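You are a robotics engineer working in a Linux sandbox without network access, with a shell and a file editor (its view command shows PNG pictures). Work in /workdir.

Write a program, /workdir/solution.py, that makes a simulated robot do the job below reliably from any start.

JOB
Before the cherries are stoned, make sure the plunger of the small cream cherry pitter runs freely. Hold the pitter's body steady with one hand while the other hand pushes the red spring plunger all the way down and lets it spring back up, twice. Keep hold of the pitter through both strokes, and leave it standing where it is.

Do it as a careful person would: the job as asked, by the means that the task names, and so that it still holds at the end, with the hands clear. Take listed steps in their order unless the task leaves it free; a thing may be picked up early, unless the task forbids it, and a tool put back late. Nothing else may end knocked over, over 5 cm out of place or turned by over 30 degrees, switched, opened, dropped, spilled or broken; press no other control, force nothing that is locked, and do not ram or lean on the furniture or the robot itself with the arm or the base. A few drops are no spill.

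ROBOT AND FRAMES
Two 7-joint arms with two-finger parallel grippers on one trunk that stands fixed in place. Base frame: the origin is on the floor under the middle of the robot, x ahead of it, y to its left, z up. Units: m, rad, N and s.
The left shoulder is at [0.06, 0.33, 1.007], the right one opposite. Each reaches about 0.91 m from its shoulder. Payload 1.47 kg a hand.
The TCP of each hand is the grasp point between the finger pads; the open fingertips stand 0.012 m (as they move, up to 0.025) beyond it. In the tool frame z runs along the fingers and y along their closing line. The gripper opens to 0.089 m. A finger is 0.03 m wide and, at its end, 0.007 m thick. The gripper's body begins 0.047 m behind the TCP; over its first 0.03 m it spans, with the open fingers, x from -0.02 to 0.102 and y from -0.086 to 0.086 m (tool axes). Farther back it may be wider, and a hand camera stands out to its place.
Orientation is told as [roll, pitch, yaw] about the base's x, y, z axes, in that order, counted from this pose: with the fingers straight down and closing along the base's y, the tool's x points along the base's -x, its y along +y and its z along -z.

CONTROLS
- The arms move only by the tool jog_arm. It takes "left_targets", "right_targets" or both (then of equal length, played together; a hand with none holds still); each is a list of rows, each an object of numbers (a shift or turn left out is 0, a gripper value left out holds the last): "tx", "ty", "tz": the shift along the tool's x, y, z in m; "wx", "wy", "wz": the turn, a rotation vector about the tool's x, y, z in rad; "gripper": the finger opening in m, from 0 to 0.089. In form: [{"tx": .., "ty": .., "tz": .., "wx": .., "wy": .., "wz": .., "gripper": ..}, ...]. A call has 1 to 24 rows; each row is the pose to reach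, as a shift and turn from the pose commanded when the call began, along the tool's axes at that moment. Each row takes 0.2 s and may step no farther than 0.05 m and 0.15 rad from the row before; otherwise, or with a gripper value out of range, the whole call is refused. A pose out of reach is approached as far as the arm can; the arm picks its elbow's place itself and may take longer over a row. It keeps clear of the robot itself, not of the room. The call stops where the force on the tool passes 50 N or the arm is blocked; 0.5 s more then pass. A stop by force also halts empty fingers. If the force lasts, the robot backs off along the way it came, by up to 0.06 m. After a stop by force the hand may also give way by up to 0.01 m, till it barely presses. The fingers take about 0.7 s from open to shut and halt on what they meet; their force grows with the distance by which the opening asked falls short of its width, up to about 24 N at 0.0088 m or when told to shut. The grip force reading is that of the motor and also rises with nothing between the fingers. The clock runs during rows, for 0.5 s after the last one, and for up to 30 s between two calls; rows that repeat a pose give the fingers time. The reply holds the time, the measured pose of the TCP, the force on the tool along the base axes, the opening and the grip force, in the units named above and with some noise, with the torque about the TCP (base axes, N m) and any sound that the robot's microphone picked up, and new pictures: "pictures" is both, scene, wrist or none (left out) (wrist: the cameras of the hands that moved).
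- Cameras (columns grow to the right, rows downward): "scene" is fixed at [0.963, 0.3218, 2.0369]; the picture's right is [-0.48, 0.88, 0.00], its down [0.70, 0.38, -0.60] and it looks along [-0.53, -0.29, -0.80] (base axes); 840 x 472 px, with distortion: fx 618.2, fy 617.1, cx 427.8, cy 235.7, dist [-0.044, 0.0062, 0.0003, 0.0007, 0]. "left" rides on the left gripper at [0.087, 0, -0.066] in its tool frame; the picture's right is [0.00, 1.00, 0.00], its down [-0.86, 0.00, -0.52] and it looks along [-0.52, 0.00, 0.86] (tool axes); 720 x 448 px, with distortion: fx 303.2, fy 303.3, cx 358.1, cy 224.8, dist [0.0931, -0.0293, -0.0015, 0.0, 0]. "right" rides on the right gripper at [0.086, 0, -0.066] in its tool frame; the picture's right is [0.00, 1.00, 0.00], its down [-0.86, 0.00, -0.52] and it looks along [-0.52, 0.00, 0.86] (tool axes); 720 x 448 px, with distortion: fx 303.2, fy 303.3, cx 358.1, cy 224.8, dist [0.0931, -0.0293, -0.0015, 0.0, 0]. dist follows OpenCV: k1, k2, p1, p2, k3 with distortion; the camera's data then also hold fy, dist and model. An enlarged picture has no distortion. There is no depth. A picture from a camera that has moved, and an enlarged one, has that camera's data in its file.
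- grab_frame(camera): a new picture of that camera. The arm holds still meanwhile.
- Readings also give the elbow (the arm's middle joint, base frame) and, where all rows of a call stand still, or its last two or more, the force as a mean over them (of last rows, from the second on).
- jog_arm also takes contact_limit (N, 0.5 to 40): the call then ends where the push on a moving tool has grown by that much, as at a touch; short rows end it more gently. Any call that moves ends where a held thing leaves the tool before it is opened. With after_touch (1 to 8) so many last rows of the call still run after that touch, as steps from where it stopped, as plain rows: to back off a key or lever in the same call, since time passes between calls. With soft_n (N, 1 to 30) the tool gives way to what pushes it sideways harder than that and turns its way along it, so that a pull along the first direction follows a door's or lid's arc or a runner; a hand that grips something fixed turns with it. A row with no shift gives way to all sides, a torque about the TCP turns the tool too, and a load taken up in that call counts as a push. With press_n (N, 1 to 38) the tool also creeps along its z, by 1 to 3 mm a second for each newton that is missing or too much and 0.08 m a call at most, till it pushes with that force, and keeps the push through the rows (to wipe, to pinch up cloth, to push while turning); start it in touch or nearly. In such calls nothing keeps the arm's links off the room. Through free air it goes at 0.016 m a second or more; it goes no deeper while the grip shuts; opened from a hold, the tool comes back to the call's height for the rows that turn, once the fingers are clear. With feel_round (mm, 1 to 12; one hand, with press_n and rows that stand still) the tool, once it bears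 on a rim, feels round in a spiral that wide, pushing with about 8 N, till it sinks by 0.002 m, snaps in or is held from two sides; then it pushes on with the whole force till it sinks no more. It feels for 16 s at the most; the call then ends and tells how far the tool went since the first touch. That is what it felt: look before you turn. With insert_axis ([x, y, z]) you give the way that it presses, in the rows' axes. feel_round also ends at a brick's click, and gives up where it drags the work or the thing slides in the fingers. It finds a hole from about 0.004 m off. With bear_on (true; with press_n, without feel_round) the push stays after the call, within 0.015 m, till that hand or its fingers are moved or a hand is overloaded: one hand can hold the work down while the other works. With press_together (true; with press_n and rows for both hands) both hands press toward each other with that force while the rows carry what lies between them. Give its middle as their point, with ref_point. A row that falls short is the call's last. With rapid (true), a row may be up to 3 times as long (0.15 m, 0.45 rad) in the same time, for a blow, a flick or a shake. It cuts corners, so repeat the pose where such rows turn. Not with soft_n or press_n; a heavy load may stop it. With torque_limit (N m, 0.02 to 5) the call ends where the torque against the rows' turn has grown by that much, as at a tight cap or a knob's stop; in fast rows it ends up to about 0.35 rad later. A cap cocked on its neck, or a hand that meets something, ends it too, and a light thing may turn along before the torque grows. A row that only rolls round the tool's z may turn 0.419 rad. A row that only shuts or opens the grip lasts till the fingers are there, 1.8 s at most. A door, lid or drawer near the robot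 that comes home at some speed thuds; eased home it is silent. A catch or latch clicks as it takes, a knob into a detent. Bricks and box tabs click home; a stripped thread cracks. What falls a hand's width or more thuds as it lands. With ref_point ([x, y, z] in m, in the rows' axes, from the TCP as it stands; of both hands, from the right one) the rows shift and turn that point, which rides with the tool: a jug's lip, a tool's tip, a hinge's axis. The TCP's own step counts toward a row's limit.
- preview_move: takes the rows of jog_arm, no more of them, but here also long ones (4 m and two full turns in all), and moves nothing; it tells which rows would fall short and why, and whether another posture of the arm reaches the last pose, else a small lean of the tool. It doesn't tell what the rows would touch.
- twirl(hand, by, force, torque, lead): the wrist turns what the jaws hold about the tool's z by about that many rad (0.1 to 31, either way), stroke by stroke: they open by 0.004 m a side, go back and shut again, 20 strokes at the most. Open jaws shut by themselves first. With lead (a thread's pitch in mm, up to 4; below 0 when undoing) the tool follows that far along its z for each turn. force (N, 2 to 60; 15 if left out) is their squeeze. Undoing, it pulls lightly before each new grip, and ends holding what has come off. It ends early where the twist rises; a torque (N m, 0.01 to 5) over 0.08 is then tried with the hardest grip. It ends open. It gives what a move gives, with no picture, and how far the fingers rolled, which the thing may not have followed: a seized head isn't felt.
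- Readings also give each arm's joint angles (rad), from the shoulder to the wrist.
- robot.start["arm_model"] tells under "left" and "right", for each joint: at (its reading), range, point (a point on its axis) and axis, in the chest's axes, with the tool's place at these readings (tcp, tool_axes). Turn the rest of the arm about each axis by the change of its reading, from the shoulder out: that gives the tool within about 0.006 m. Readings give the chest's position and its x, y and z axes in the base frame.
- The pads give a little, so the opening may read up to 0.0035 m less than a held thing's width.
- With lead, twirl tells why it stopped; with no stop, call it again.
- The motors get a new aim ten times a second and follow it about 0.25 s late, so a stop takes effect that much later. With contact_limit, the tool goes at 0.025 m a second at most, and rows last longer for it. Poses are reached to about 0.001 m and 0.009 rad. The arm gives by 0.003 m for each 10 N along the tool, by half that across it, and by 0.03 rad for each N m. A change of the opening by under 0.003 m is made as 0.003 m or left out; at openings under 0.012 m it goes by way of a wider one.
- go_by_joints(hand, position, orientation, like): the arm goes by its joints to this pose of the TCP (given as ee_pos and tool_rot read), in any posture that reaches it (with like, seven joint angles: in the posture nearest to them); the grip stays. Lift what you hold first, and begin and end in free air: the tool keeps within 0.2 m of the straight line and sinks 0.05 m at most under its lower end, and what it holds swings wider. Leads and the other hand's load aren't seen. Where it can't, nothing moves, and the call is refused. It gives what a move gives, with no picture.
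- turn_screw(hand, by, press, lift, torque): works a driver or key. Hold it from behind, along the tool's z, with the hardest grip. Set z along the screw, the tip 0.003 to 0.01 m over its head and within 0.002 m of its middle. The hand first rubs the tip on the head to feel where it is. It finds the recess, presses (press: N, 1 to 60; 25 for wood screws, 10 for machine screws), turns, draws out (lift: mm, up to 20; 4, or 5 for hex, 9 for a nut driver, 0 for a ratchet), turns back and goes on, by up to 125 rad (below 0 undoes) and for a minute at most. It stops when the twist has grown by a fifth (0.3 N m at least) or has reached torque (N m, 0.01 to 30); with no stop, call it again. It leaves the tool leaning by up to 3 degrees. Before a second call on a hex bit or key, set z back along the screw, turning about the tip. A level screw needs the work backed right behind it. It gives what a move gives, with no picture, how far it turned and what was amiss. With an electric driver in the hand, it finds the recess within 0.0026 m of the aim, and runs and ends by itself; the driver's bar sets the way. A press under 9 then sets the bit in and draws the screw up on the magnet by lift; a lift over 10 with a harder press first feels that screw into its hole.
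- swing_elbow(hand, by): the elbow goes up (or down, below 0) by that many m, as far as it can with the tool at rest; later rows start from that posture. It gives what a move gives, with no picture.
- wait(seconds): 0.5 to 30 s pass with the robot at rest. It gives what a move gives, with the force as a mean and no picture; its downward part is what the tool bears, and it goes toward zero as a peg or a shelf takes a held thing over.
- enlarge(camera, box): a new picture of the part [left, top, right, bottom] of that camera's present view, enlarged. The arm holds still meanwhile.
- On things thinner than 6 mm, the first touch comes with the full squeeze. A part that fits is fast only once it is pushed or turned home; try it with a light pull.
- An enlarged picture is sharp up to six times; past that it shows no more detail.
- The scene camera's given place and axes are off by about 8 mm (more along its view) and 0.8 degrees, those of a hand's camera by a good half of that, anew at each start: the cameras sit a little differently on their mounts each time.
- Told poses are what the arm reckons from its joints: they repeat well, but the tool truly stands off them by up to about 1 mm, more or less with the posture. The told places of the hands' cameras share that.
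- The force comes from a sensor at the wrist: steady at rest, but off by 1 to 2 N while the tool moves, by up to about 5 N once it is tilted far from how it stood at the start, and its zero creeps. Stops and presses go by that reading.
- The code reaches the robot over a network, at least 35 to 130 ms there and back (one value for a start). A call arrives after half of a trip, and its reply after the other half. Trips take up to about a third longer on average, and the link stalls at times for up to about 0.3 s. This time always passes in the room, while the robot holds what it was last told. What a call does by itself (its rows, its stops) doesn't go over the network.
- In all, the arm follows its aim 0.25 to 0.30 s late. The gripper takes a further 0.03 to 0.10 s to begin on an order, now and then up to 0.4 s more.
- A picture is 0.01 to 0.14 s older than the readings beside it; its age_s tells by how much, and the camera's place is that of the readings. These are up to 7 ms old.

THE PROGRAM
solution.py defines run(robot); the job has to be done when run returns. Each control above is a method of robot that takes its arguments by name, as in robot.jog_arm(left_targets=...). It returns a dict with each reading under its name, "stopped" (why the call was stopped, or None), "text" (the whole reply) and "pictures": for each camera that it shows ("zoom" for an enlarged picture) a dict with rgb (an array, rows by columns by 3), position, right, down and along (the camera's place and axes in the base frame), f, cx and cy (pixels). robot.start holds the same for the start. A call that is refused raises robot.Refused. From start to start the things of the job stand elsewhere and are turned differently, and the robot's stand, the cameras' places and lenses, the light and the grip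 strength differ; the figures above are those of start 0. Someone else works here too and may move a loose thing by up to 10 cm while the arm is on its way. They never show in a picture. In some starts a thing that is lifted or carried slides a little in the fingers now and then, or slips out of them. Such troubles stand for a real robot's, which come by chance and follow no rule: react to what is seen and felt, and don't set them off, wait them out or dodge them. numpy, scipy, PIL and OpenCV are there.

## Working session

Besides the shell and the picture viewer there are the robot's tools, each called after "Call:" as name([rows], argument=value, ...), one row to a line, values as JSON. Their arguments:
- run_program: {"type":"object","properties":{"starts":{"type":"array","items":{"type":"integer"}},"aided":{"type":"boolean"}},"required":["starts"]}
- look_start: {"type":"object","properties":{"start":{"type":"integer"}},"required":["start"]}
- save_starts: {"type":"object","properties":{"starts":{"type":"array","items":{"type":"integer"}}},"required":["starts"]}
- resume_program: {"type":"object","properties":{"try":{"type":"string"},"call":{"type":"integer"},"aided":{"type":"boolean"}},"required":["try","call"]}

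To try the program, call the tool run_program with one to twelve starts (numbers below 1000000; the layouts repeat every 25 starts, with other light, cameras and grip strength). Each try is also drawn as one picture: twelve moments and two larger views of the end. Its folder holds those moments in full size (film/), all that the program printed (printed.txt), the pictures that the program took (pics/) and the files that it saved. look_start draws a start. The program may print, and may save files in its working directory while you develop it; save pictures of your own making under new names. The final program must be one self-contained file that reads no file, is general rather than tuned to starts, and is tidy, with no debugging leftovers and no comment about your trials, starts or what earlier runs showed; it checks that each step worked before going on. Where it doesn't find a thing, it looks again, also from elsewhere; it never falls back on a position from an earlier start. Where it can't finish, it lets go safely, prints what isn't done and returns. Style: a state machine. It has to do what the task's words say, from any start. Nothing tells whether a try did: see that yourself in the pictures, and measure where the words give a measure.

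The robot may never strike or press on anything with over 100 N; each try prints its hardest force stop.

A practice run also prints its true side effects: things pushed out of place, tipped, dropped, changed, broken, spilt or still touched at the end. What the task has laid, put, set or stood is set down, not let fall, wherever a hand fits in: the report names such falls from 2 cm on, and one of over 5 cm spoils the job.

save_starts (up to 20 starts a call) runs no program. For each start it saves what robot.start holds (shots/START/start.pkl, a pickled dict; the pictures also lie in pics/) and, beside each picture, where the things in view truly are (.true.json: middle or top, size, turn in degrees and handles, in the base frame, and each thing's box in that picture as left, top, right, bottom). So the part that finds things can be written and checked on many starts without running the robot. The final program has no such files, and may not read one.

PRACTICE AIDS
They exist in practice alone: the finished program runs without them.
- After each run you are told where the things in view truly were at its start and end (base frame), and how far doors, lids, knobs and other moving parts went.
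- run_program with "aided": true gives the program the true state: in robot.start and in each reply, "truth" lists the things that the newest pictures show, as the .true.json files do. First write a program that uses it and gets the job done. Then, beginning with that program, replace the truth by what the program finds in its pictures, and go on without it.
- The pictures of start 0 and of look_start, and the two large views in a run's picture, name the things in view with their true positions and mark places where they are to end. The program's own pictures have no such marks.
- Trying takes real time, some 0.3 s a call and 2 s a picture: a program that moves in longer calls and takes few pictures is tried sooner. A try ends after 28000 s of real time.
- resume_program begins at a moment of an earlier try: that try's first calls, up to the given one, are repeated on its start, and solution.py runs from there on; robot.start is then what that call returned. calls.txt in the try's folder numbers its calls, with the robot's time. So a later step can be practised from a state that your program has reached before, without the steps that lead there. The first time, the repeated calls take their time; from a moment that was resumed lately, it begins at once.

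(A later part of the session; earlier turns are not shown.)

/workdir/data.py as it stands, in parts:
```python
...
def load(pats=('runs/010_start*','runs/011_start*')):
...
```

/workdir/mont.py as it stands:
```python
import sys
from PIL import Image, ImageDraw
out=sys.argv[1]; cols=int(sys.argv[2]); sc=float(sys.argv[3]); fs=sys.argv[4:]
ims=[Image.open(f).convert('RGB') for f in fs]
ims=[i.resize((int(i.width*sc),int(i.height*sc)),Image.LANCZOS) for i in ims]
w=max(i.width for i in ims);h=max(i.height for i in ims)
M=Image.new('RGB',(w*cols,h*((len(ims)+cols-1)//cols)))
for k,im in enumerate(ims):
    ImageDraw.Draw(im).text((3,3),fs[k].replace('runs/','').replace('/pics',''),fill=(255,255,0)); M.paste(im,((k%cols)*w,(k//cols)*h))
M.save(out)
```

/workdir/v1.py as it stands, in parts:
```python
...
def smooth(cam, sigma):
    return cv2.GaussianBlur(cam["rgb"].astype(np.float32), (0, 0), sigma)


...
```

View /workdir/runs/014_start127/film.png

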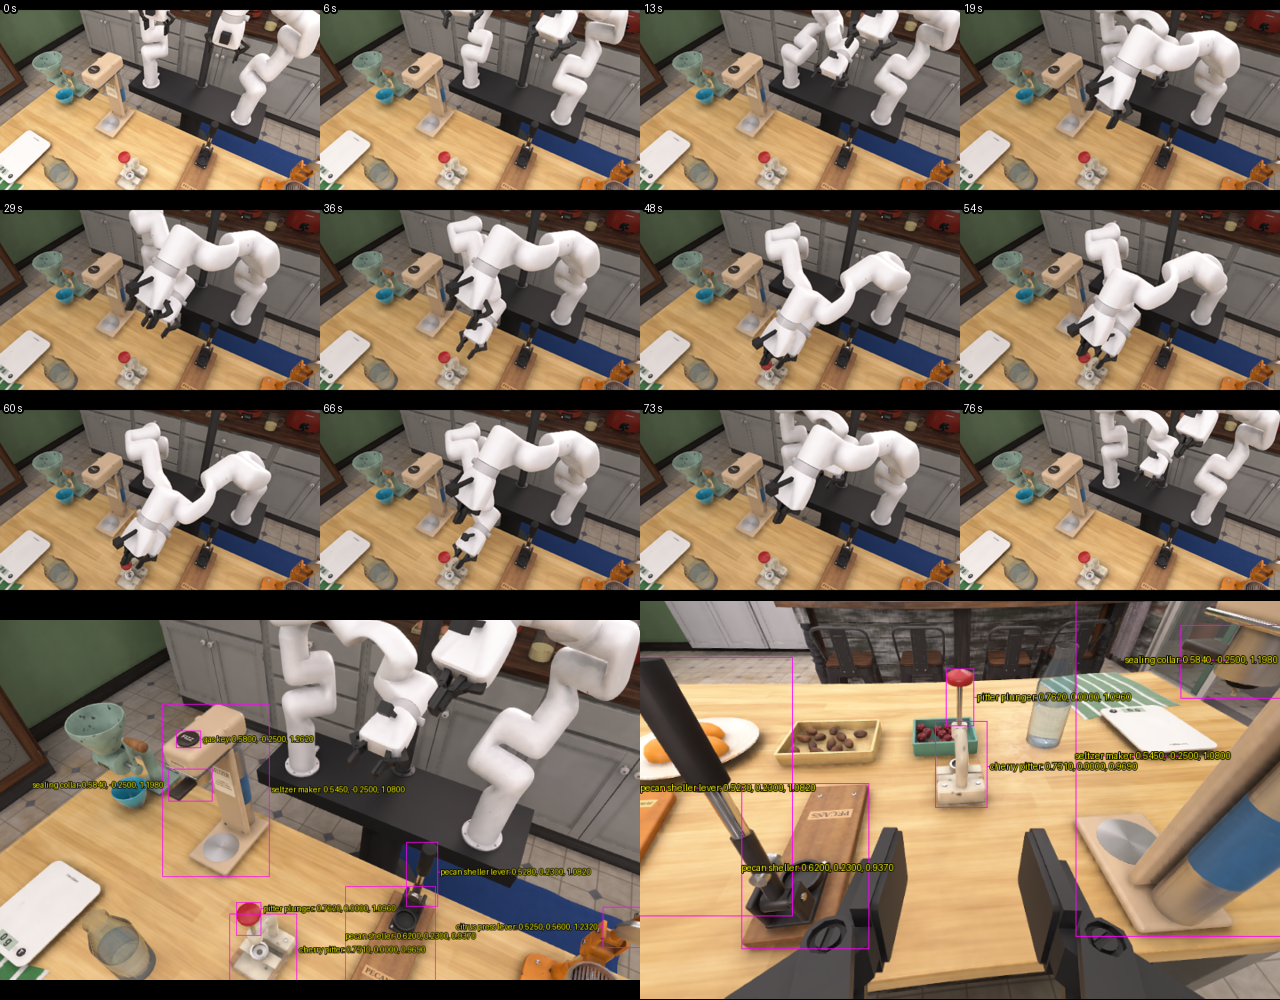

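View /workdir/runs/014_start144/film.png

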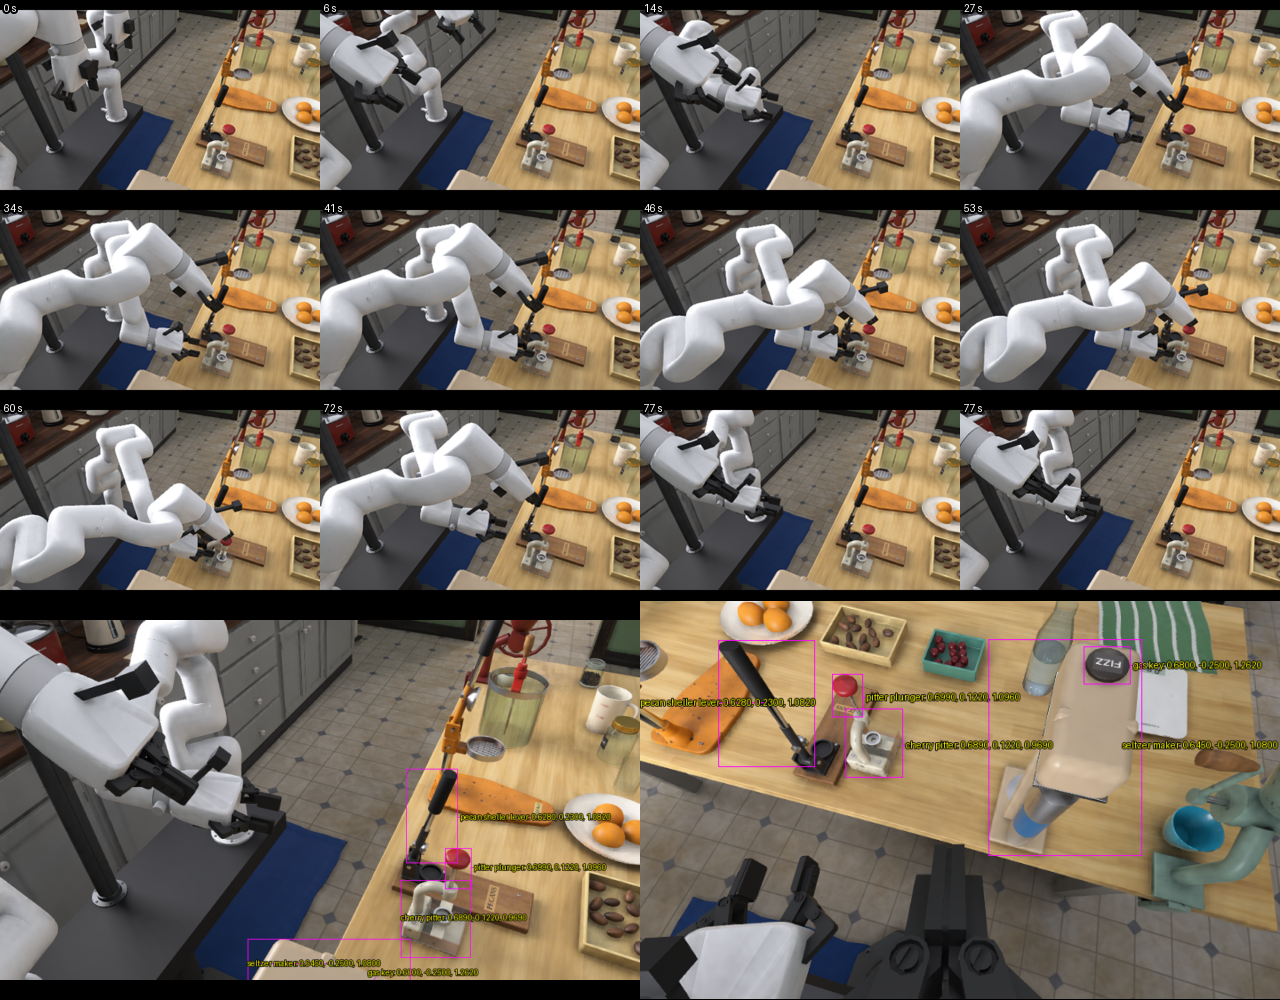

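Call:
run_program(starts=[125,132,133,136,139,140,141,142,146,147,148,149])

```text
start 125: the program ran to its end; ended at 60 s after 48 calls; force stops 0; side effects: none; picture: runs/015_start125/film.png
truly, at the start (base frame, m): cherry pitter middle [0.541, 0.0, 0.969], turned 90.0 degrees; pitter plunger middle [0.552, 0.0, 1.096], slid to -0.0 (shut 0.0, open 0.066); gas key middle [0.63, -0.25, 1.262], slid to -0.0 (shut 0.0, open 0.002); pecan sheller lever middle [0.578, 0.23, 1.082], turned to 80.0 degrees (shut 0.0, open 80.0); seltzer maker middle [0.595, -0.25, 1.08], turned 90.0 degrees; sealing collar middle [0.634, -0.25, 1.198], slid to 0.0006 (shut 0.0, open 0.037)
truly, at the end (base frame, m): cherry pitter middle [0.541, 0.0, 0.969], turned 90.0 degrees; pitter plunger middle [0.552, 0.0, 1.096], slid to -0.0 (shut 0.0, open 0.066); pecan sheller lever middle [0.578, 0.23, 1.082], turned to 80.0 degrees (shut 0.0, open 80.0); seltzer maker middle [0.595, -0.25, 1.08], turned 90.0 degrees; sealing collar middle [0.634, -0.25, 1.198], slid to 0.0006 (shut 0.0, open 0.037); gas key middle [0.63, -0.25, 1.262], slid to -0.0 (shut 0.0, open 0.002); pecan sheller middle [0.67, 0.23, 0.937], turned 90.0 degrees
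truly, parts that move: pitter plunger slides from 0 (shut) to 66 (open) mm: -0 at the start, -0 to 66 on the way, -0 at the end; gas key slides from 0 (shut) to 2 (open) mm: -0 at the start, -0 to -0 on the way, -0 at the end; pecan sheller lever turns from 0 (shut) to 80 (open) degrees: 80 at the start, 80 to 80 on the way, 80 at the end; sealing collar slides from 0 (shut) to 37 (open) mm: 0.6 at the start, 0.6 to 0.6 on the way, 0.6 at the end; citrus press lever turns from 0 (shut) to 80 (open) degrees: 80 at the start, 80 to 80 on the way, 80 at the end; ice crusher crank turns from 0 (shut) to 360 (open) degrees: -0 at the start, -0 to -0 on the way, -0 at the end
The knob is at [5.510e-01 1.000e-03 1.121e+00], turned by -1 degrees; the right hand holds.
Stroke 1: the knob went down by 0.067 m under 11 N.
Stroke 1: the knob sprang back to within 0.000 m.
Stroke 2: the knob went down by 0.067 m under 14 N.
Stroke 2: the knob sprang back to within 0.000 m.
Done: the plunger runs freely and the pitter stands where it stood.

start 132: the program ran to its end; ended at 74 s after 49 calls; force stops 0; side effects: none; picture: runs/015_start132/film.png
truly, at the start (base frame, m): cherry pitter middle [0.689, -0.049, 0.969], turned 90.0 degrees; pitter plunger middle [0.7, -0.049, 1.096], slid to -0.0 (shut 0.0, open 0.066); seltzer maker middle [0.645, -0.2, 1.08], turned 90.0 degrees; gas key middle [0.68, -0.2, 1.262], slid to -0.0 (shut 0.0, open 0.002); sealing collar middle [0.684, -0.2, 1.198], slid to 0.0006 (shut 0.0, open 0.037); pecan sheller lever middle [0.628, 0.28, 1.082], turned to 80.0 degrees (shut 0.0, open 80.0)
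truly, at the end (base frame, m): cherry pitter middle [0.689, -0.051, 0.969], turned 91.0 degrees; pitter plunger middle [0.7, -0.051, 1.096], slid to -0.0 (shut 0.0, open 0.066); seltzer maker middle [0.645, -0.2, 1.08], turned 90.0 degrees; sealing collar middle [0.684, -0.2, 1.198], slid to 0.0006 (shut 0.0, open 0.037); gas key middle [0.68, -0.2, 1.262], slid to -0.0 (shut 0.0, open 0.002); pecan sheller lever middle [0.628, 0.28, 1.082], turned to 80.0 degrees (shut 0.0, open 80.0)
truly, parts that move: pitter plunger slides from 0 (shut) to 66 (open) mm: -0 at the start, -0 to 66 on the way, -0 at the end; gas key slides from 0 (shut) to 2 (open) mm: -0 at the start, -0 to -0 on the way, -0 at the end; sealing collar slides from 0 (shut) to 37 (open) mm: 0.6 at the start, 0.6 to 0.6 on the way, 0.6 at the end; pecan sheller lever turns from 0 (shut) to 80 (open) degrees: 80 at the start, 80 to 80 on the way, 80 at the end; ice crusher crank turns from 0 (shut) to 360 (open) degrees: -0 at the start, -0 to -0 on the way, -0 at the end
The knob is at [ 0.701 -0.049  1.122], turned by 1 degrees; the right hand holds.
Stroke 1: the knob went down by 0.067 m under 10 N.
Stroke 1: the knob sprang back to within 0.001 m.
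Stroke 2: the knob went down by 0.068 m under 10 N.
Stroke 2: the knob sprang back to within 0.001 m.
Done: the plunger runs freely and the pitter stands where it stood.

start 133: the program ran to its end; ended at 68 s after 49 calls; force stops 0; side effects: none; picture: runs/015_start133/film.png
truly, at the start (base frame, m): cherry pitter middle [0.594, 0.0, 0.969], turned 90.0 degrees; pitter plunger middle [0.605, 0.0, 1.096], slid to -0.0 (shut 0.0, open 0.066); seltzer maker middle [0.645, -0.25, 1.08], turned 90.0 degrees; pecan sheller lever middle [0.628, 0.23, 1.082], turned to 80.0 degrees (shut 0.0, open 80.0); gas key middle [0.68, -0.25, 1.262], slid to -0.0 (shut 0.0, open 0.002); sealing collar middle [0.684, -0.25, 1.198], slid to 0.0006 (shut 0.0, open 0.037)
truly, at the end (base frame, m): cherry pitter middle [0.594, -0.001, 0.969], turned 90.0 degrees; pitter plunger middle [0.605, -0.001, 1.096], slid to -0.0 (shut 0.0, open 0.066); pecan sheller lever middle [0.628, 0.23, 1.082], turned to 80.0 degrees (shut 0.0, open 80.0); seltzer maker middle [0.645, -0.25, 1.08], turned 90.0 degrees; sealing collar middle [0.684, -0.25, 1.198], slid to 0.0006 (shut 0.0, open 0.037); gas key middle [0.68, -0.25, 1.262], slid to -0.0 (shut 0.0, open 0.002)
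truly, parts that move: pitter plunger slides from 0 (shut) to 66 (open) mm: -0 at the start, -0 to 66 on the way, -0 at the end; pecan sheller lever turns from 0 (shut) to 80 (open) degrees: 80 at the start, 80 to 80 on the way, 80 at the end; gas key slides from 0 (shut) to 2 (open) mm: -0 at the start, -0 to -0 on the way, -0 at the end; sealing collar slides from 0 (shut) to 37 (open) mm: 0.6 at the start, 0.6 to 0.6 on the way, 0.6 at the end
The knob is at [ 0.605 -0.     1.123], turned by 0 degrees; the right hand holds.
Stroke 1: the knob went down by 0.068 m under 12 N.
Stroke 1: the knob sprang back to within 0.000 m.
Stroke 2: the knob went down by 0.068 m under 14 N.
Stroke 2: the knob sprang back to within 0.001 m.
Done: the plunger runs freely and the pitter stands where it stood.

start 136: the program ran to its end; ended at 66 s after 49 calls; force stops 0; side effects: none; picture: runs/015_start136/film.png
truly, at the start (base frame, m): cherry pitter middle [0.639, -0.061, 0.969], turned 90.0 degrees; pitter plunger middle [0.65, -0.061, 1.096], slid to -0.0 (shut 0.0, open 0.066); gas key middle [0.63, -0.2, 1.262], slid to -0.0 (shut 0.0, open 0.002); seltzer maker middle [0.595, -0.2, 1.08], turned 90.0 degrees; sealing collar middle [0.634, -0.2, 1.198], slid to 0.0006 (shut 0.0, open 0.037); pecan sheller lever middle [0.578, 0.28, 1.082], turned to 80.0 degrees (shut 0.0, open 80.0)
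truly, at the end (base frame, m): cherry pitter middle [0.639, -0.062, 0.969], turned 91.0 degrees; pitter plunger middle [0.649, -0.062, 1.096], slid to -0.0 (shut 0.0, open 0.066); seltzer maker middle [0.595, -0.2, 1.08], turned 90.0 degrees; sealing collar middle [0.634, -0.2, 1.198], slid to 0.0006 (shut 0.0, open 0.037); gas key middle [0.63, -0.2, 1.262], slid to -0.0 (shut 0.0, open 0.002); pecan sheller lever middle [0.578, 0.28, 1.082], turned to 80.0 degrees (shut 0.0, open 80.0)
truly, parts that move: pitter plunger slides from 0 (shut) to 66 (open) mm: -0 at the start, -0 to 66 on the way, -0 at the end; gas key slides from 0 (shut) to 2 (open) mm: -0 at the start, -0 to -0 on the way, -0 at the end; sealing collar slides from 0 (shut) to 37 (open) mm: 0.6 at the start, 0.6 to 0.6 on the way, 0.6 at the end; pecan sheller lever turns from 0 (shut) to 80 (open) degrees: 80 at the start, 80 to 80 on the way, 80 at the end; ice crusher crank turns from 0 (shut) to 360 (open) degrees: -0 at the start, -0 to -0 on the way, -0 at the end
The knob is at [ 0.651 -0.062  1.122], turned by 1 degrees; the right hand holds.
Stroke 1: the knob went down by 0.068 m under 10 N.
Stroke 1: the knob sprang back to within 0.002 m.
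Stroke 2: the knob went down by 0.068 m under 10 N.
Stroke 2: the knob sprang back to within 0.001 m.
Done: the plunger runs freely and the pitter stands where it stood.

start 139: the program ran to its end; ended at 68 s after 49 calls; force stops 0; side effects: none; picture: runs/015_start139/film.png
truly, at the start (base frame, m): cherry pitter middle [0.639, -0.145, 0.969], turned 90.0 degrees; pitter plunger middle [0.65, -0.145, 1.096], slid to -0.0 (shut 0.0, open 0.066); seltzer maker middle [0.595, -0.3, 1.08], turned 90.0 degrees; gas key middle [0.63, -0.3, 1.262], slid to -0.0 (shut 0.0, open 0.002); sealing collar middle [0.634, -0.3, 1.198], slid to 0.0006 (shut 0.0, open 0.037); pecan sheller lever middle [0.578, 0.18, 1.082], turned to 80.0 degrees (shut 0.0, open 80.0); ice crusher crank middle [0.62, -0.517, 1.129], turned to -0.0 degrees (shut 0.0, open 360.0)
truly, at the end (base frame, m): cherry pitter middle [0.639, -0.144, 0.969], turned 90.0 degrees; pitter plunger middle [0.65, -0.144, 1.096], slid to -0.0 (shut 0.0, open 0.066); seltzer maker middle [0.595, -0.3, 1.08], turned 90.0 degrees; sealing collar middle [0.634, -0.3, 1.198], slid to 0.0006 (shut 0.0, open 0.037); gas key middle [0.63, -0.3, 1.262], slid to -0.0 (shut 0.0, open 0.002); pecan sheller lever middle [0.578, 0.18, 1.082], turned to 80.0 degrees (shut 0.0, open 80.0)
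truly, parts that move: pitter plunger slides from 0 (shut) to 66 (open) mm: -0 at the start, -0 to 66 on the way, -0 at the end; gas key slides from 0 (shut) to 2 (open) mm: -0 at the start, -0 to -0 on the way, -0 at the end; sealing collar slides from 0 (shut) to 37 (open) mm: 0.6 at the start, 0.6 to 0.6 on the way, 0.6 at the end; pecan sheller lever turns from 0 (shut) to 80 (open) degrees: 80 at the start, 80 to 80 on the way, 80 at the end; ice crusher crank turns from 0 (shut) to 360 (open) degrees: -0 at the start, -0 to -0 on the way, -0 at the end; citrus press lever turns from 0 (shut) to 80 (open) degrees: 80 at the start, 80 to 80 on the way, 80 at the end
The knob is at [ 0.652 -0.145  1.121], turned by 0 degrees; the right hand holds.
Stroke 1: the knob went down by 0.067 m under 9 N.
Stroke 1: the knob sprang back to within 0.001 m.
Stroke 2: the knob went down by 0.067 m under 10 N.
Stroke 2: the knob sprang back to within 0.001 m.
Done: the plunger runs freely and the pitter stands where it stood.

start 140: the program ran to its end; ended at 67 s after 51 calls; force stops 0; side effects: none; picture: runs/015_start140/film.png
truly, at the start (base frame, m): cherry pitter middle [0.639, -0.16, 0.969], turned 90.0 degrees; pitter plunger middle [0.65, -0.16, 1.096], slid to -0.0 (shut 0.0, open 0.066); pecan sheller lever middle [0.578, 0.18, 1.082], turned to 80.0 degrees (shut 0.0, open 80.0); seltzer maker middle [0.595, -0.3, 1.08], turned 90.0 degrees; gas key middle [0.63, -0.3, 1.262], slid to -0.0 (shut 0.0, open 0.002); sealing collar middle [0.634, -0.3, 1.198], slid to 0.0006 (shut 0.0, open 0.037); ice crusher crank middle [0.62, -0.517, 1.129], turned to -0.0 degrees (shut 0.0, open 360.0)
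truly, at the end (base frame, m): cherry pitter middle [0.639, -0.161, 0.969], turned 90.0 degrees; pitter plunger middle [0.65, -0.161, 1.096], slid to -0.0 (shut 0.0, open 0.066); seltzer maker middle [0.595, -0.3, 1.08], turned 90.0 degrees; sealing collar middle [0.634, -0.3, 1.198], slid to 0.0006 (shut 0.0, open 0.037); gas key middle [0.63, -0.3, 1.262], slid to -0.0 (shut 0.0, open 0.002); pecan sheller lever middle [0.578, 0.18, 1.082], turned to 80.0 degrees (shut 0.0, open 80.0)
truly, parts that move: pitter plunger slides from 0 (shut) to 66 (open) mm: -0 at the start, -0 to 66 on the way, -0 at the end; pecan sheller lever turns from 0 (shut) to 80 (open) degrees: 80 at the start, 80 to 80 on the way, 80 at the end; gas key slides from 0 (shut) to 2 (open) mm: -0 at the start, -0 to -0 on the way, -0 at the end; sealing collar slides from 0 (shut) to 37 (open) mm: 0.6 at the start, 0.6 to 0.6 on the way, 0.6 at the end; ice crusher crank turns from 0 (shut) to 360 (open) degrees: -0 at the start, -0 to -0 on the way, -0 at the end; citrus press lever turns from 0 (shut) to 80 (open) degrees: 80 at the start, 80 to 80 on the way, 80 at the end
The knob is at [ 0.649 -0.16   1.123], turned by 0 degrees; the right hand holds.
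Stroke 1: the knob went down by 0.069 m under 9 N.
Stroke 1: the knob sprang back to within 0.001 m.
Stroke 2: the knob went down by 0.069 m under 12 N.
Stroke 2: the knob sprang back to within 0.001 m.
Done: the plunger runs freely and the pitter stands where it stood.

start 141: the program ran to its end; ended at 65 s after 47 calls; force stops 0; side effects: none; picture: runs/015_start141/film.png
truly, at the start (base frame, m): cherry pitter middle [0.552, 0.0, 0.969], turned 90.0 degrees; pitter plunger middle [0.563, 0.0, 1.096], slid to -0.0 (shut 0.0, open 0.066); seltzer maker middle [0.595, -0.25, 1.08], turned 90.0 degrees; pecan sheller lever middle [0.578, 0.23, 1.082], turned to 80.0 degrees (shut 0.0, open 80.0); sealing collar middle [0.634, -0.25, 1.198], slid to 0.0006 (shut 0.0, open 0.037)
truly, at the end (base frame, m): cherry pitter middle [0.552, 0.0, 0.969], turned 90.0 degrees; pitter plunger middle [0.563, 0.0, 1.096], slid to -0.0 (shut 0.0, open 0.066); pecan sheller lever middle [0.578, 0.23, 1.082], turned to 80.0 degrees (shut 0.0, open 80.0); seltzer maker middle [0.595, -0.25, 1.08], turned 90.0 degrees; sealing collar middle [0.634, -0.25, 1.198], slid to 0.0006 (shut 0.0, open 0.037); pecan sheller middle [0.67, 0.23, 0.937], turned 90.0 degrees
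truly, parts that move: pitter plunger slides from 0 (shut) to 66 (open) mm: -0 at the start, -0 to 66 on the way, -0 at the end; pecan sheller lever turns from 0 (shut) to 80 (open) degrees: 80 at the start, 80 to 80 on the way, 80 at the end; sealing collar slides from 0 (shut) to 37 (open) mm: 0.6 at the start, 0.6 to 0.6 on the way, 0.6 at the end; citrus press lever turns from 0 (shut) to 80 (open) degrees: 80 at the start, 80 to 80 on the way, 80 at the end; ice crusher crank turns from 0 (shut) to 360 (open) degrees: -0 at the start, -0 to -0 on the way, -0 at the end; gas key slides from 0 (shut) to 2 (open) mm: -0 at the start, -0 to -0 on the way, -0 at the end
The knob is at [ 5.650e-01 -1.000e-03  1.118e+00], turned by 0 degrees; the right hand holds.
Stroke 1: the knob went down by 0.063 m under 11 N.
Stroke 1: the knob sprang back to within 0.001 m.
Stroke 2: the knob went down by 0.063 m under 11 N.
Stroke 2: the knob sprang back to within 0.000 m.
Done: the plunger runs freely and the pitter stands where it stood.

start 142: the program ran to its end; ended at 68 s after 49 calls; force stops 0; side effects: none; picture: runs/015_start142/film.png
truly, at the start (base frame, m): cherry pitter middle [0.639, 0.061, 0.969], turned 90.0 degrees; pitter plunger middle [0.65, 0.061, 1.096], slid to -0.0 (shut 0.0, open 0.066); pecan sheller lever middle [0.578, 0.18, 1.082], turned to 80.0 degrees (shut 0.0, open 80.0); seltzer maker middle [0.595, -0.3, 1.08], turned 90.0 degrees; gas key middle [0.63, -0.3, 1.262], slid to -0.0 (shut 0.0, open 0.002); sealing collar middle [0.634, -0.3, 1.198], slid to 0.0006 (shut 0.0, open 0.037)
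truly, at the end (base frame, m): cherry pitter middle [0.639, 0.062, 0.969], turned 90.0 degrees; pitter plunger middle [0.65, 0.062, 1.096], slid to -0.0 (shut 0.0, open 0.066); pecan sheller lever middle [0.578, 0.18, 1.082], turned to 80.0 degrees (shut 0.0, open 80.0); gas key middle [0.63, -0.3, 1.262], slid to -0.0 (shut 0.0, open 0.002); sealing collar middle [0.634, -0.3, 1.198], slid to 0.0006 (shut 0.0, open 0.037); seltzer maker middle [0.595, -0.3, 1.08], turned 90.0 degrees; pecan sheller middle [0.67, 0.18, 0.937], turned 90.0 degrees
truly, parts that move: pitter plunger slides from 0 (shut) to 66 (open) mm: -0 at the start, -0 to 66 on the way, -0 at the end; pecan sheller lever turns from 0 (shut) to 80 (open) degrees: 80 at the start, 80 to 80 on the way, 80 at the end; gas key slides from 0 (shut) to 2 (open) mm: -0 at the start, -0 to -0 on the way, -0 at the end; sealing collar slides from 0 (shut) to 37 (open) mm: 0.6 at the start, 0.6 to 0.6 on the way, 0.6 at the end; citrus press lever turns from 0 (shut) to 80 (open) degrees: 80 at the start, 80 to 80 on the way, 80 at the end
The knob is at [0.651 0.061 1.123], turned by 0 degrees; the left hand holds.
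Stroke 1: the knob went down by 0.068 m under 10 N.
Stroke 1: the knob sprang back to within 0.002 m.
Stroke 2: the knob went down by 0.068 m under 10 N.
Stroke 2: the knob sprang back to within 0.001 m.
Done: the plunger runs freely and the pitter stands where it stood.

start 146: the program ran to its end; ended at 99 s after 76 calls; force stops 0; side effects: none; picture: runs/015_start146/film.png
truly, at the start (base frame, m): cherry pitter middle [0.601, -0.05, 0.969], turned 90.0 degrees; pitter plunger middle [0.612, -0.05, 1.096], slid to -0.0 (shut 0.0, open 0.066); pecan sheller lever middle [0.628, 0.18, 1.082], turned to 80.0 degrees (shut 0.0, open 80.0); seltzer maker middle [0.645, -0.3, 1.08], turned 90.0 degrees; gas key middle [0.68, -0.3, 1.262], slid to -0.0 (shut 0.0, open 0.002); sealing collar middle [0.684, -0.3, 1.198], slid to 0.0006 (shut 0.0, open 0.037)
truly, at the end (base frame, m): cherry pitter middle [0.601, -0.05, 0.969], turned 90.0 degrees; pitter plunger middle [0.612, -0.05, 1.096], slid to -0.0 (shut 0.0, open 0.066); pecan sheller lever middle [0.628, 0.18, 1.082], turned to 80.0 degrees (shut 0.0, open 80.0); seltzer maker middle [0.645, -0.3, 1.08], turned 90.0 degrees; sealing collar middle [0.684, -0.3, 1.198], slid to 0.0006 (shut 0.0, open 0.037); gas key middle [0.68, -0.3, 1.262], slid to -0.0 (shut 0.0, open 0.002)
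truly, parts that move: pitter plunger slides from 0 (shut) to 66 (open) mm: -0 at the start, -0 to -0 on the way, -0 at the end; pecan sheller lever turns from 0 (shut) to 80 (open) degrees: 80 at the start, 80 to 80 on the way, 80 at the end; gas key slides from 0 (shut) to 2 (open) mm: -0 at the start, -0 to -0 on the way, -0 at the end; sealing collar slides from 0 (shut) to 37 (open) mm: 0.6 at the start, 0.6 to 0.6 on the way, 0.6 at the end; citrus press lever turns from 0 (shut) to 80 (open) degrees: 80 at the start, 80 to 80 on the way, 80 at the end
APPROACH: the knob isn't in sight
APPROACH: the knob isn't in sight
APPROACH: the knob isn't in sight
APPROACH: the knob isn't in sight
APPROACH: the knob isn't in sight
Not done: the plunger made 0 of 2 full strokes in one hold.

start 147: the program ran to its end; ended at 73 s after 48 calls; force stops 0; side effects: none; picture: runs/015_start147/film.png
truly, at the start (base frame, m): cherry pitter middle [0.689, -0.111, 0.969], turned 90.0 degrees; pitter plunger middle [0.7, -0.111, 1.096], slid to -0.0 (shut 0.0, open 0.066); seltzer maker middle [0.645, -0.25, 1.08], turned 90.0 degrees; pecan sheller lever middle [0.628, 0.23, 1.082], turned to 80.0 degrees (shut 0.0, open 80.0); gas key middle [0.68, -0.25, 1.262], slid to -0.0 (shut 0.0, open 0.002); sealing collar middle [0.684, -0.25, 1.198], slid to 0.0006 (shut 0.0, open 0.037)
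truly, at the end (base frame, m): cherry pitter middle [0.689, -0.113, 0.969], turned 90.0 degrees; pitter plunger middle [0.699, -0.113, 1.096], slid to -0.0 (shut 0.0, open 0.066); seltzer maker middle [0.645, -0.25, 1.08], turned 90.0 degrees; sealing collar middle [0.684, -0.25, 1.198], slid to 0.0006 (shut 0.0, open 0.037); gas key middle [0.68, -0.25, 1.262], slid to -0.0 (shut 0.0, open 0.002); pecan sheller lever middle [0.628, 0.23, 1.082], turned to 80.0 degrees (shut 0.0, open 80.0)
truly, parts that move: pitter plunger slides from 0 (shut) to 66 (open) mm: -0 at the start, -0 to 66 on the way, -0 at the end; pecan sheller lever turns from 0 (shut) to 80 (open) degrees: 80 at the start, 80 to 80 on the way, 80 at the end; gas key slides from 0 (shut) to 2 (open) mm: -0 at the start, -0 to -0 on the way, -0 at the end; sealing collar slides from 0 (shut) to 37 (open) mm: 0.6 at the start, 0.6 to 0.6 on the way, 0.6 at the end; ice crusher crank turns from 0 (shut) to 360 (open) degrees: -0 at the start, -0 to -0 on the way, -0 at the end
The knob is at [ 0.702 -0.111  1.122], turned by 1 degrees; the right hand holds.
Stroke 1: the knob went down by 0.065 m under 8 N.
Stroke 1: the knob sprang back to within 0.000 m.
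Stroke 2: the knob went down by 0.065 m under 11 N.
Stroke 2: the knob sprang back to within 0.000 m.
Done: the plunger runs freely and the pitter stands where it stood.

start 148: the program ran to its end; ended at 72 s after 49 calls; force stops 0; side effects: none; picture: runs/015_start148/film.png
truly, at the start (base frame, m): cherry pitter middle [0.605, 0.0, 0.969], turned 90.0 degrees; pitter plunger middle [0.616, 0.0, 1.096], slid to -0.0 (shut 0.0, open 0.066); seltzer maker middle [0.645, -0.25, 1.08], turned 90.0 degrees; pecan sheller lever middle [0.628, 0.23, 1.082], turned to 80.0 degrees (shut 0.0, open 80.0); gas key middle [0.68, -0.25, 1.262], slid to -0.0 (shut 0.0, open 0.002); sealing collar middle [0.684, -0.25, 1.198], slid to 0.0006 (shut 0.0, open 0.037)
truly, at the end (base frame, m): cherry pitter middle [0.605, 0.0, 0.969], turned 90.0 degrees; pitter plunger middle [0.616, 0.0, 1.096], slid to -0.0 (shut 0.0, open 0.066); pecan sheller lever middle [0.628, 0.23, 1.082], turned to 80.0 degrees (shut 0.0, open 80.0); seltzer maker middle [0.645, -0.25, 1.08], turned 90.0 degrees; sealing collar middle [0.684, -0.25, 1.198], slid to 0.0006 (shut 0.0, open 0.037); gas key middle [0.68, -0.25, 1.262], slid to -0.0 (shut 0.0, open 0.002)
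truly, parts that move: pitter plunger slides from 0 (shut) to 66 (open) mm: -0 at the start, -0 to 66 on the way, -0 at the end; pecan sheller lever turns from 0 (shut) to 80 (open) degrees: 80 at the start, 80 to 80 on the way, 80 at the end; gas key slides from 0 (shut) to 2 (open) mm: -0 at the start, -0 to -0 on the way, -0 at the end; sealing collar slides from 0 (shut) to 37 (open) mm: 0.6 at the start, 0.6 to 0.6 on the way, 0.6 at the end
The knob is at [6.170e-01 1.000e-03 1.124e+00], turned by 0 degrees; the right hand holds.
Stroke 1: the knob went down by 0.069 m under 11 N.
Stroke 1: the knob sprang back to within 0.001 m.
Stroke 2: the knob went down by 0.069 m under 10 N.
Stroke 2: the knob sprang back to within 0.002 m.
Done: the plunger runs freely and the pitter stands where it stood.

start 149: the program ran to its end; ended at 67 s after 49 calls; force stops 0; side effects: none; picture: runs/015_start149/film.png
truly, at the start (base frame, m): cherry pitter middle [0.58, -0.05, 0.969], turned 90.0 degrees; pitter plunger middle [0.591, -0.05, 1.096], slid to -0.0 (shut 0.0, open 0.066); seltzer maker middle [0.645, -0.3, 1.08], turned 90.0 degrees; gas key middle [0.68, -0.3, 1.262], slid to -0.0 (shut 0.0, open 0.002); sealing collar middle [0.684, -0.3, 1.198], slid to 0.0006 (shut 0.0, open 0.037); pecan sheller lever middle [0.628, 0.18, 1.082], turned to 80.0 degrees (shut 0.0, open 80.0)
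truly, at the end (base frame, m): cherry pitter middle [0.58, -0.05, 0.969], turned 90.0 degrees; pitter plunger middle [0.591, -0.05, 1.096], slid to -0.0 (shut 0.0, open 0.066); pecan sheller lever middle [0.628, 0.18, 1.082], turned to 80.0 degrees (shut 0.0, open 80.0); seltzer maker middle [0.645, -0.3, 1.08], turned 90.0 degrees; sealing collar middle [0.684, -0.3, 1.198], slid to 0.0006 (shut 0.0, open 0.037); gas key middle [0.68, -0.3, 1.262], slid to -0.0 (shut 0.0, open 0.002)
truly, parts that move: pitter plunger slides from 0 (shut) to 66 (open) mm: -0 at the start, -0 to 66 on the way, -0 at the end; gas key slides from 0 (shut) to 2 (open) mm: -0 at the start, -0 to -0 on the way, -0 at the end; sealing collar slides from 0 (shut) to 37 (open) mm: 0.6 at the start, 0.6 to 0.6 on the way, 0.6 at the end; pecan sheller lever turns from 0 (shut) to 80 (open) degrees: 80 at the start, 80 to 80 on the way, 80 at the end; citrus press lever turns from 0 (shut) to 80 (open) degrees: 80 at the start, 80 to 80 on the way, 80 at the end
The knob is at [ 0.592 -0.05   1.12 ], turned by 0 degrees; the right hand holds.
Stroke 1: the knob went down by 0.066 m under 12 N.
Stroke 1: the knob sprang back to within 0.001 m.
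Stroke 2: the knob went down by 0.066 m under 12 N.
Stroke 2: the knob sprang back to within 0.000 m.
Done: the plunger runs freely and the pitter stands where it stood.
```

```bash
cd /workdir && ls runs/015_start146/pics | grep png | head -14; cd runs/015_start146/pics; f=$(ls *.png | grep -v 000_ | sed -n 3,6p); python3 /workdir/mont.py /workdir/view/s.png 2 1 $f
```

```text
000_left.png
000_right.png
000_scene.png
005_left.png
007_right.png
009_left.png
010_right.png
017_left.png
018_right.png
019_left.png
020_left.png
021_left.png
026_left.png
027_right.png
```

View /workdir/view/s.png

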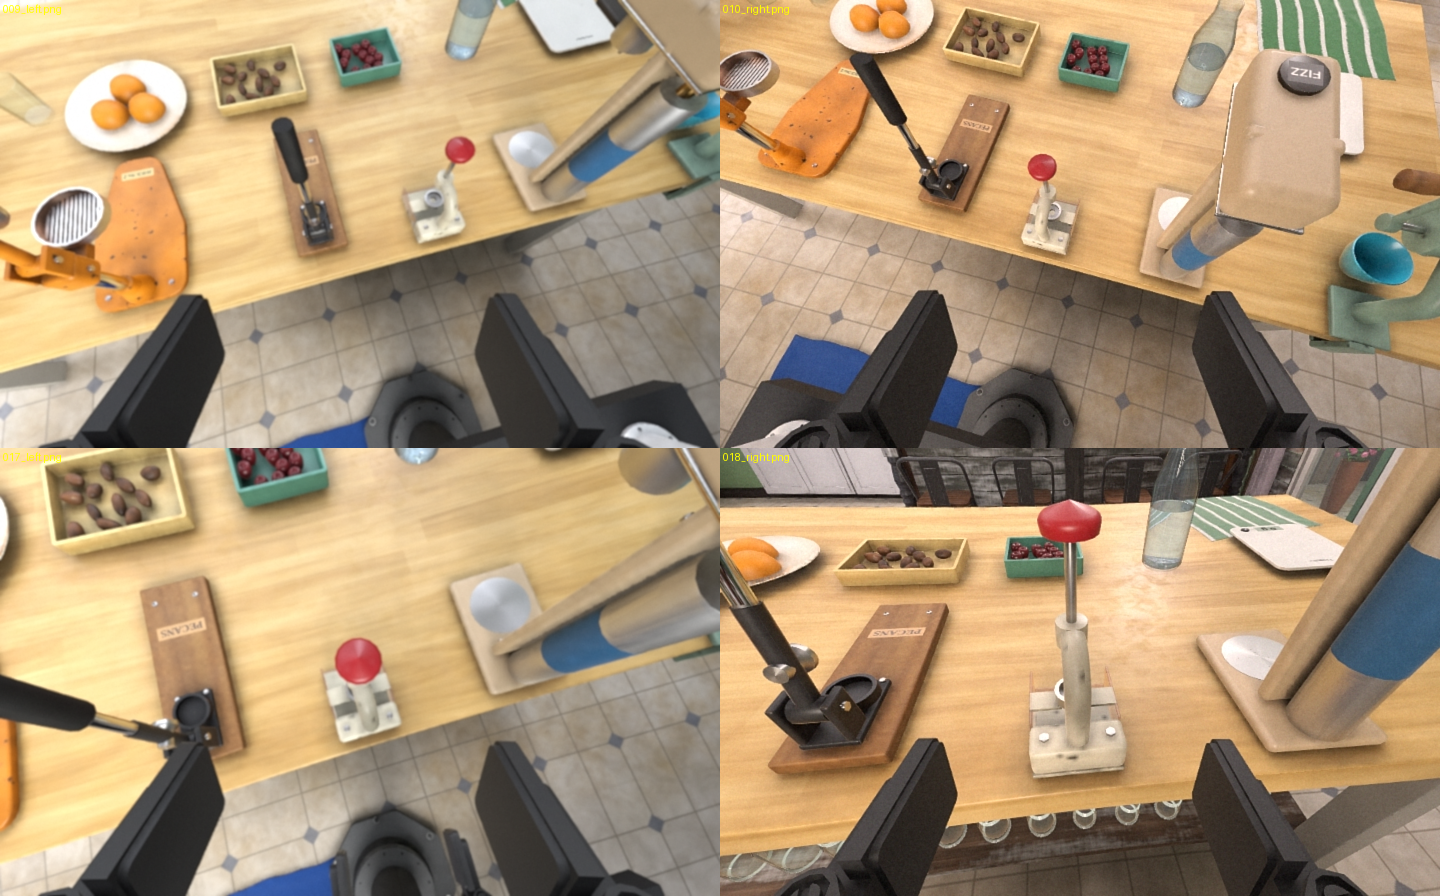

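```bash
cd /workdir && cat > rd.py <<'E'
import glob,json,re,os,numpy as np
from PIL import Image
def cam(f):
    c={k:(np.array(v,float) if isinstance(v,list) else v) for k,v in json.load(open(f[:-4]+'.json')).items()}
    c['rgb']=np.array(Image.open(f).convert('RGB')); return c
E
cat > t8.py <<'E'
from rd import *; import solution as so, cv2
c=cam('runs/015_start146/pics/017_left.png')
r,g,b=cv2.split(so.smooth(c,.7))
m=((r > 1.8 * g) & (r > 1.5 * b) & (r > 35) & (g - b < 0.2 * (r - b))).astype(np.uint8)*255
crop=lambda a:cv2.resize(a[180:250,325:395],None,fx=7,fy=7,interpolation=0)
q=np.clip((np.log(r/g))*200,0,255).astype(np.uint8)
Image.fromarray(np.hstack([crop(c['rgb']),crop(np.dstack([m]*3)),crop(np.dstack([q]*3))])).save('view/s.png')
np.set_printoptions(precision=2,linewidth=220,suppress=True)
print(np.c_[r[212,330:390:3],g[212,330:390:3],b[212,330:390:3],(r/g)[212,330:390:3]].T)
print(np.c_[r[184:244:3,359],g[184:244:3,359],b[184:244:3,359],(r/g)[184:244:3,359]].T)
E
python3 t8.py
```

```text
[[224.94 224.01 186.96 200.67 203.66 205.28 205.8  205.75 204.32 202.99 194.12 190.68 187.75 187.58 187.42 183.22 176.38 180.09 214.26 215.19]
 [193.78 179.    81.79  78.42  82.75  81.9   78.67  73.98  68.4   66.38  59.1   55.25  55.78  58.94  61.31  55.    50.46 103.57 179.5  183.58]
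 [138.66 131.36  71.22  84.29  89.97  89.55  85.93  81.13  74.51  72.15  65.09  61.81  61.7   65.22  67.3   60.83  53.61  80.   127.81 128.19]
 [  1.16   1.25   2.29   2.56   2.46   2.51   2.62   2.78   2.99   3.06   3.28   3.45   3.37   3.18   3.06   3.33   3.5    1.74   1.19   1.17]]
[[227.39 223.33 198.49 217.66 219.67 218.16 215.4  211.92 201.41 196.01 199.97 201.64 203.48 206.99 211.04 211.57 236.04 194.82 209.1  207.39]
 [195.12 185.8  123.64 132.72 139.93 136.03 130.11 119.52  91.6   63.15  64.66  69.2   74.36  80.09  87.16  97.86 140.18 114.98 192.6  201.01]
 [139.93 134.01 102.85 140.86 149.17 146.09 139.83 127.66  98.31  69.17  69.82  74.52  78.96  83.92  90.86  99.27 140.55 110.4  176.01 182.61]
 [  1.17   1.2    1.61   1.64   1.57   1.6    1.66   1.77   2.2    3.1    3.09   2.91   2.74   2.58   2.42   2.16   1.68   1.69   1.09   1.03]]
```

View /workdir/view/s.png

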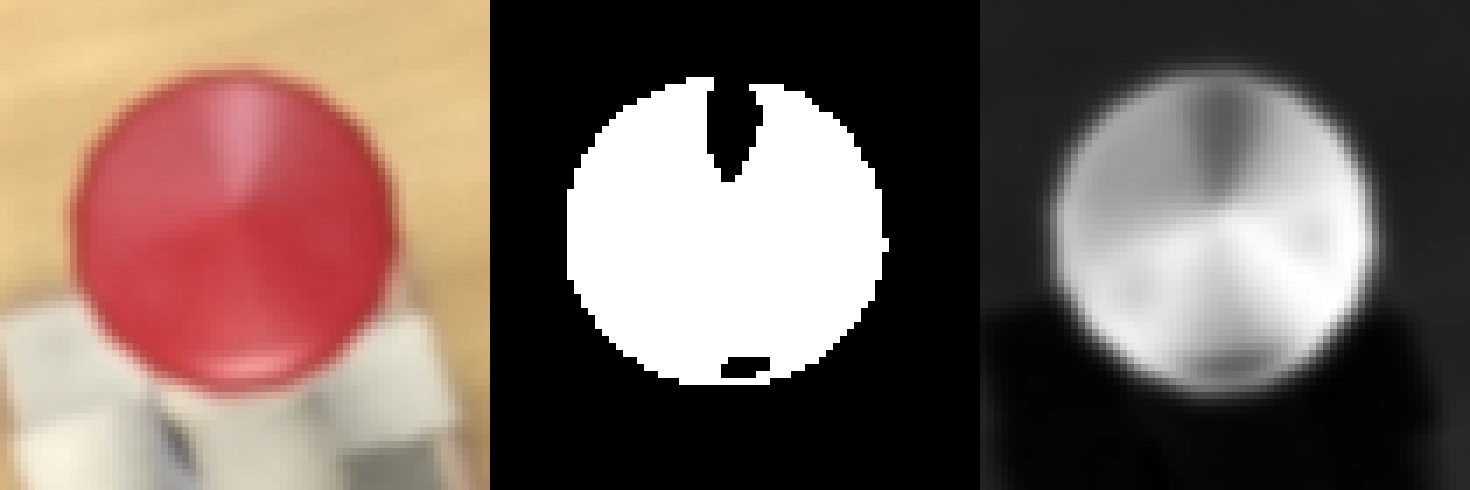

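Call:
save_starts(starts=[125,126,127,128,129,130,131,132,133,134,135,136,137,138,139,140,141,142,143,144])

```text
shots/125: start.pkl, pics/000_scene.true.json, pics/000_right.true.json, pics/000_left.true.json
shots/126: start.pkl, pics/000_scene.true.json, pics/000_right.true.json, pics/000_left.true.json
shots/127: start.pkl, pics/000_scene.true.json, pics/000_right.true.json, pics/000_left.true.json
shots/128: start.pkl, pics/000_scene.true.json, pics/000_right.true.json, pics/000_left.true.json
shots/129: start.pkl, pics/000_scene.true.json, pics/000_right.true.json, pics/000_left.true.json
shots/130: start.pkl, pics/000_scene.true.json, pics/000_right.true.json, pics/000_left.true.json
shots/131: start.pkl, pics/000_scene.true.json, pics/000_right.true.json, pics/000_left.true.json
shots/132: start.pkl, pics/000_scene.true.json, pics/000_right.true.json, pics/000_left.true.json
shots/133: start.pkl, pics/000_scene.true.json, pics/000_right.true.json, pics/000_left.true.json
shots/134: start.pkl, pics/000_scene.true.json, pics/000_right.true.json, pics/000_left.true.json
shots/135: start.pkl, pics/000_scene.true.json, pics/000_right.true.json, pics/000_left.true.json
shots/136: start.pkl, pics/000_scene.true.json, pics/000_right.true.json, pics/000_left.true.json
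shots/137: start.pkl, pics/000_scene.true.json, pics/000_right.true.json, pics/000_left.true.json
shots/138: start.pkl, pics/000_scene.true.json, pics/000_right.true.json, pics/000_left.true.json
shots/139: start.pkl, pics/000_scene.true.json, pics/000_right.true.json, pics/000_left.true.json
shots/140: start.pkl, pics/000_scene.true.json, pics/000_right.true.json, pics/000_left.true.json
shots/141: start.pkl, pics/000_scene.true.json, pics/000_right.true.json, pics/000_left.true.json
shots/142: start.pkl, pics/000_scene.true.json, pics/000_right.true.json, pics/000_left.true.json
shots/143: start.pkl, pics/000_scene.true.json, pics/000_right.true.json, pics/000_left.true.json
shots/144: start.pkl, pics/000_scene.true.json, pics/000_right.true.json, pics/000_left.true.json
```

Call:
save_starts(starts=[145,146,147,148,149])

```text
shots/145: start.pkl, pics/000_scene.true.json, pics/000_right.true.json, pics/000_left.true.json
shots/146: start.pkl, pics/000_scene.true.json, pics/000_right.true.json, pics/000_left.true.json
shots/147: start.pkl, pics/000_scene.true.json, pics/000_right.true.json, pics/000_left.true.json
shots/148: start.pkl, pics/000_scene.true.json, pics/000_right.true.json, pics/000_left.true.json
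shots/149: start.pkl, pics/000_scene.true.json, pics/000_right.true.json, pics/000_left.true.json
```

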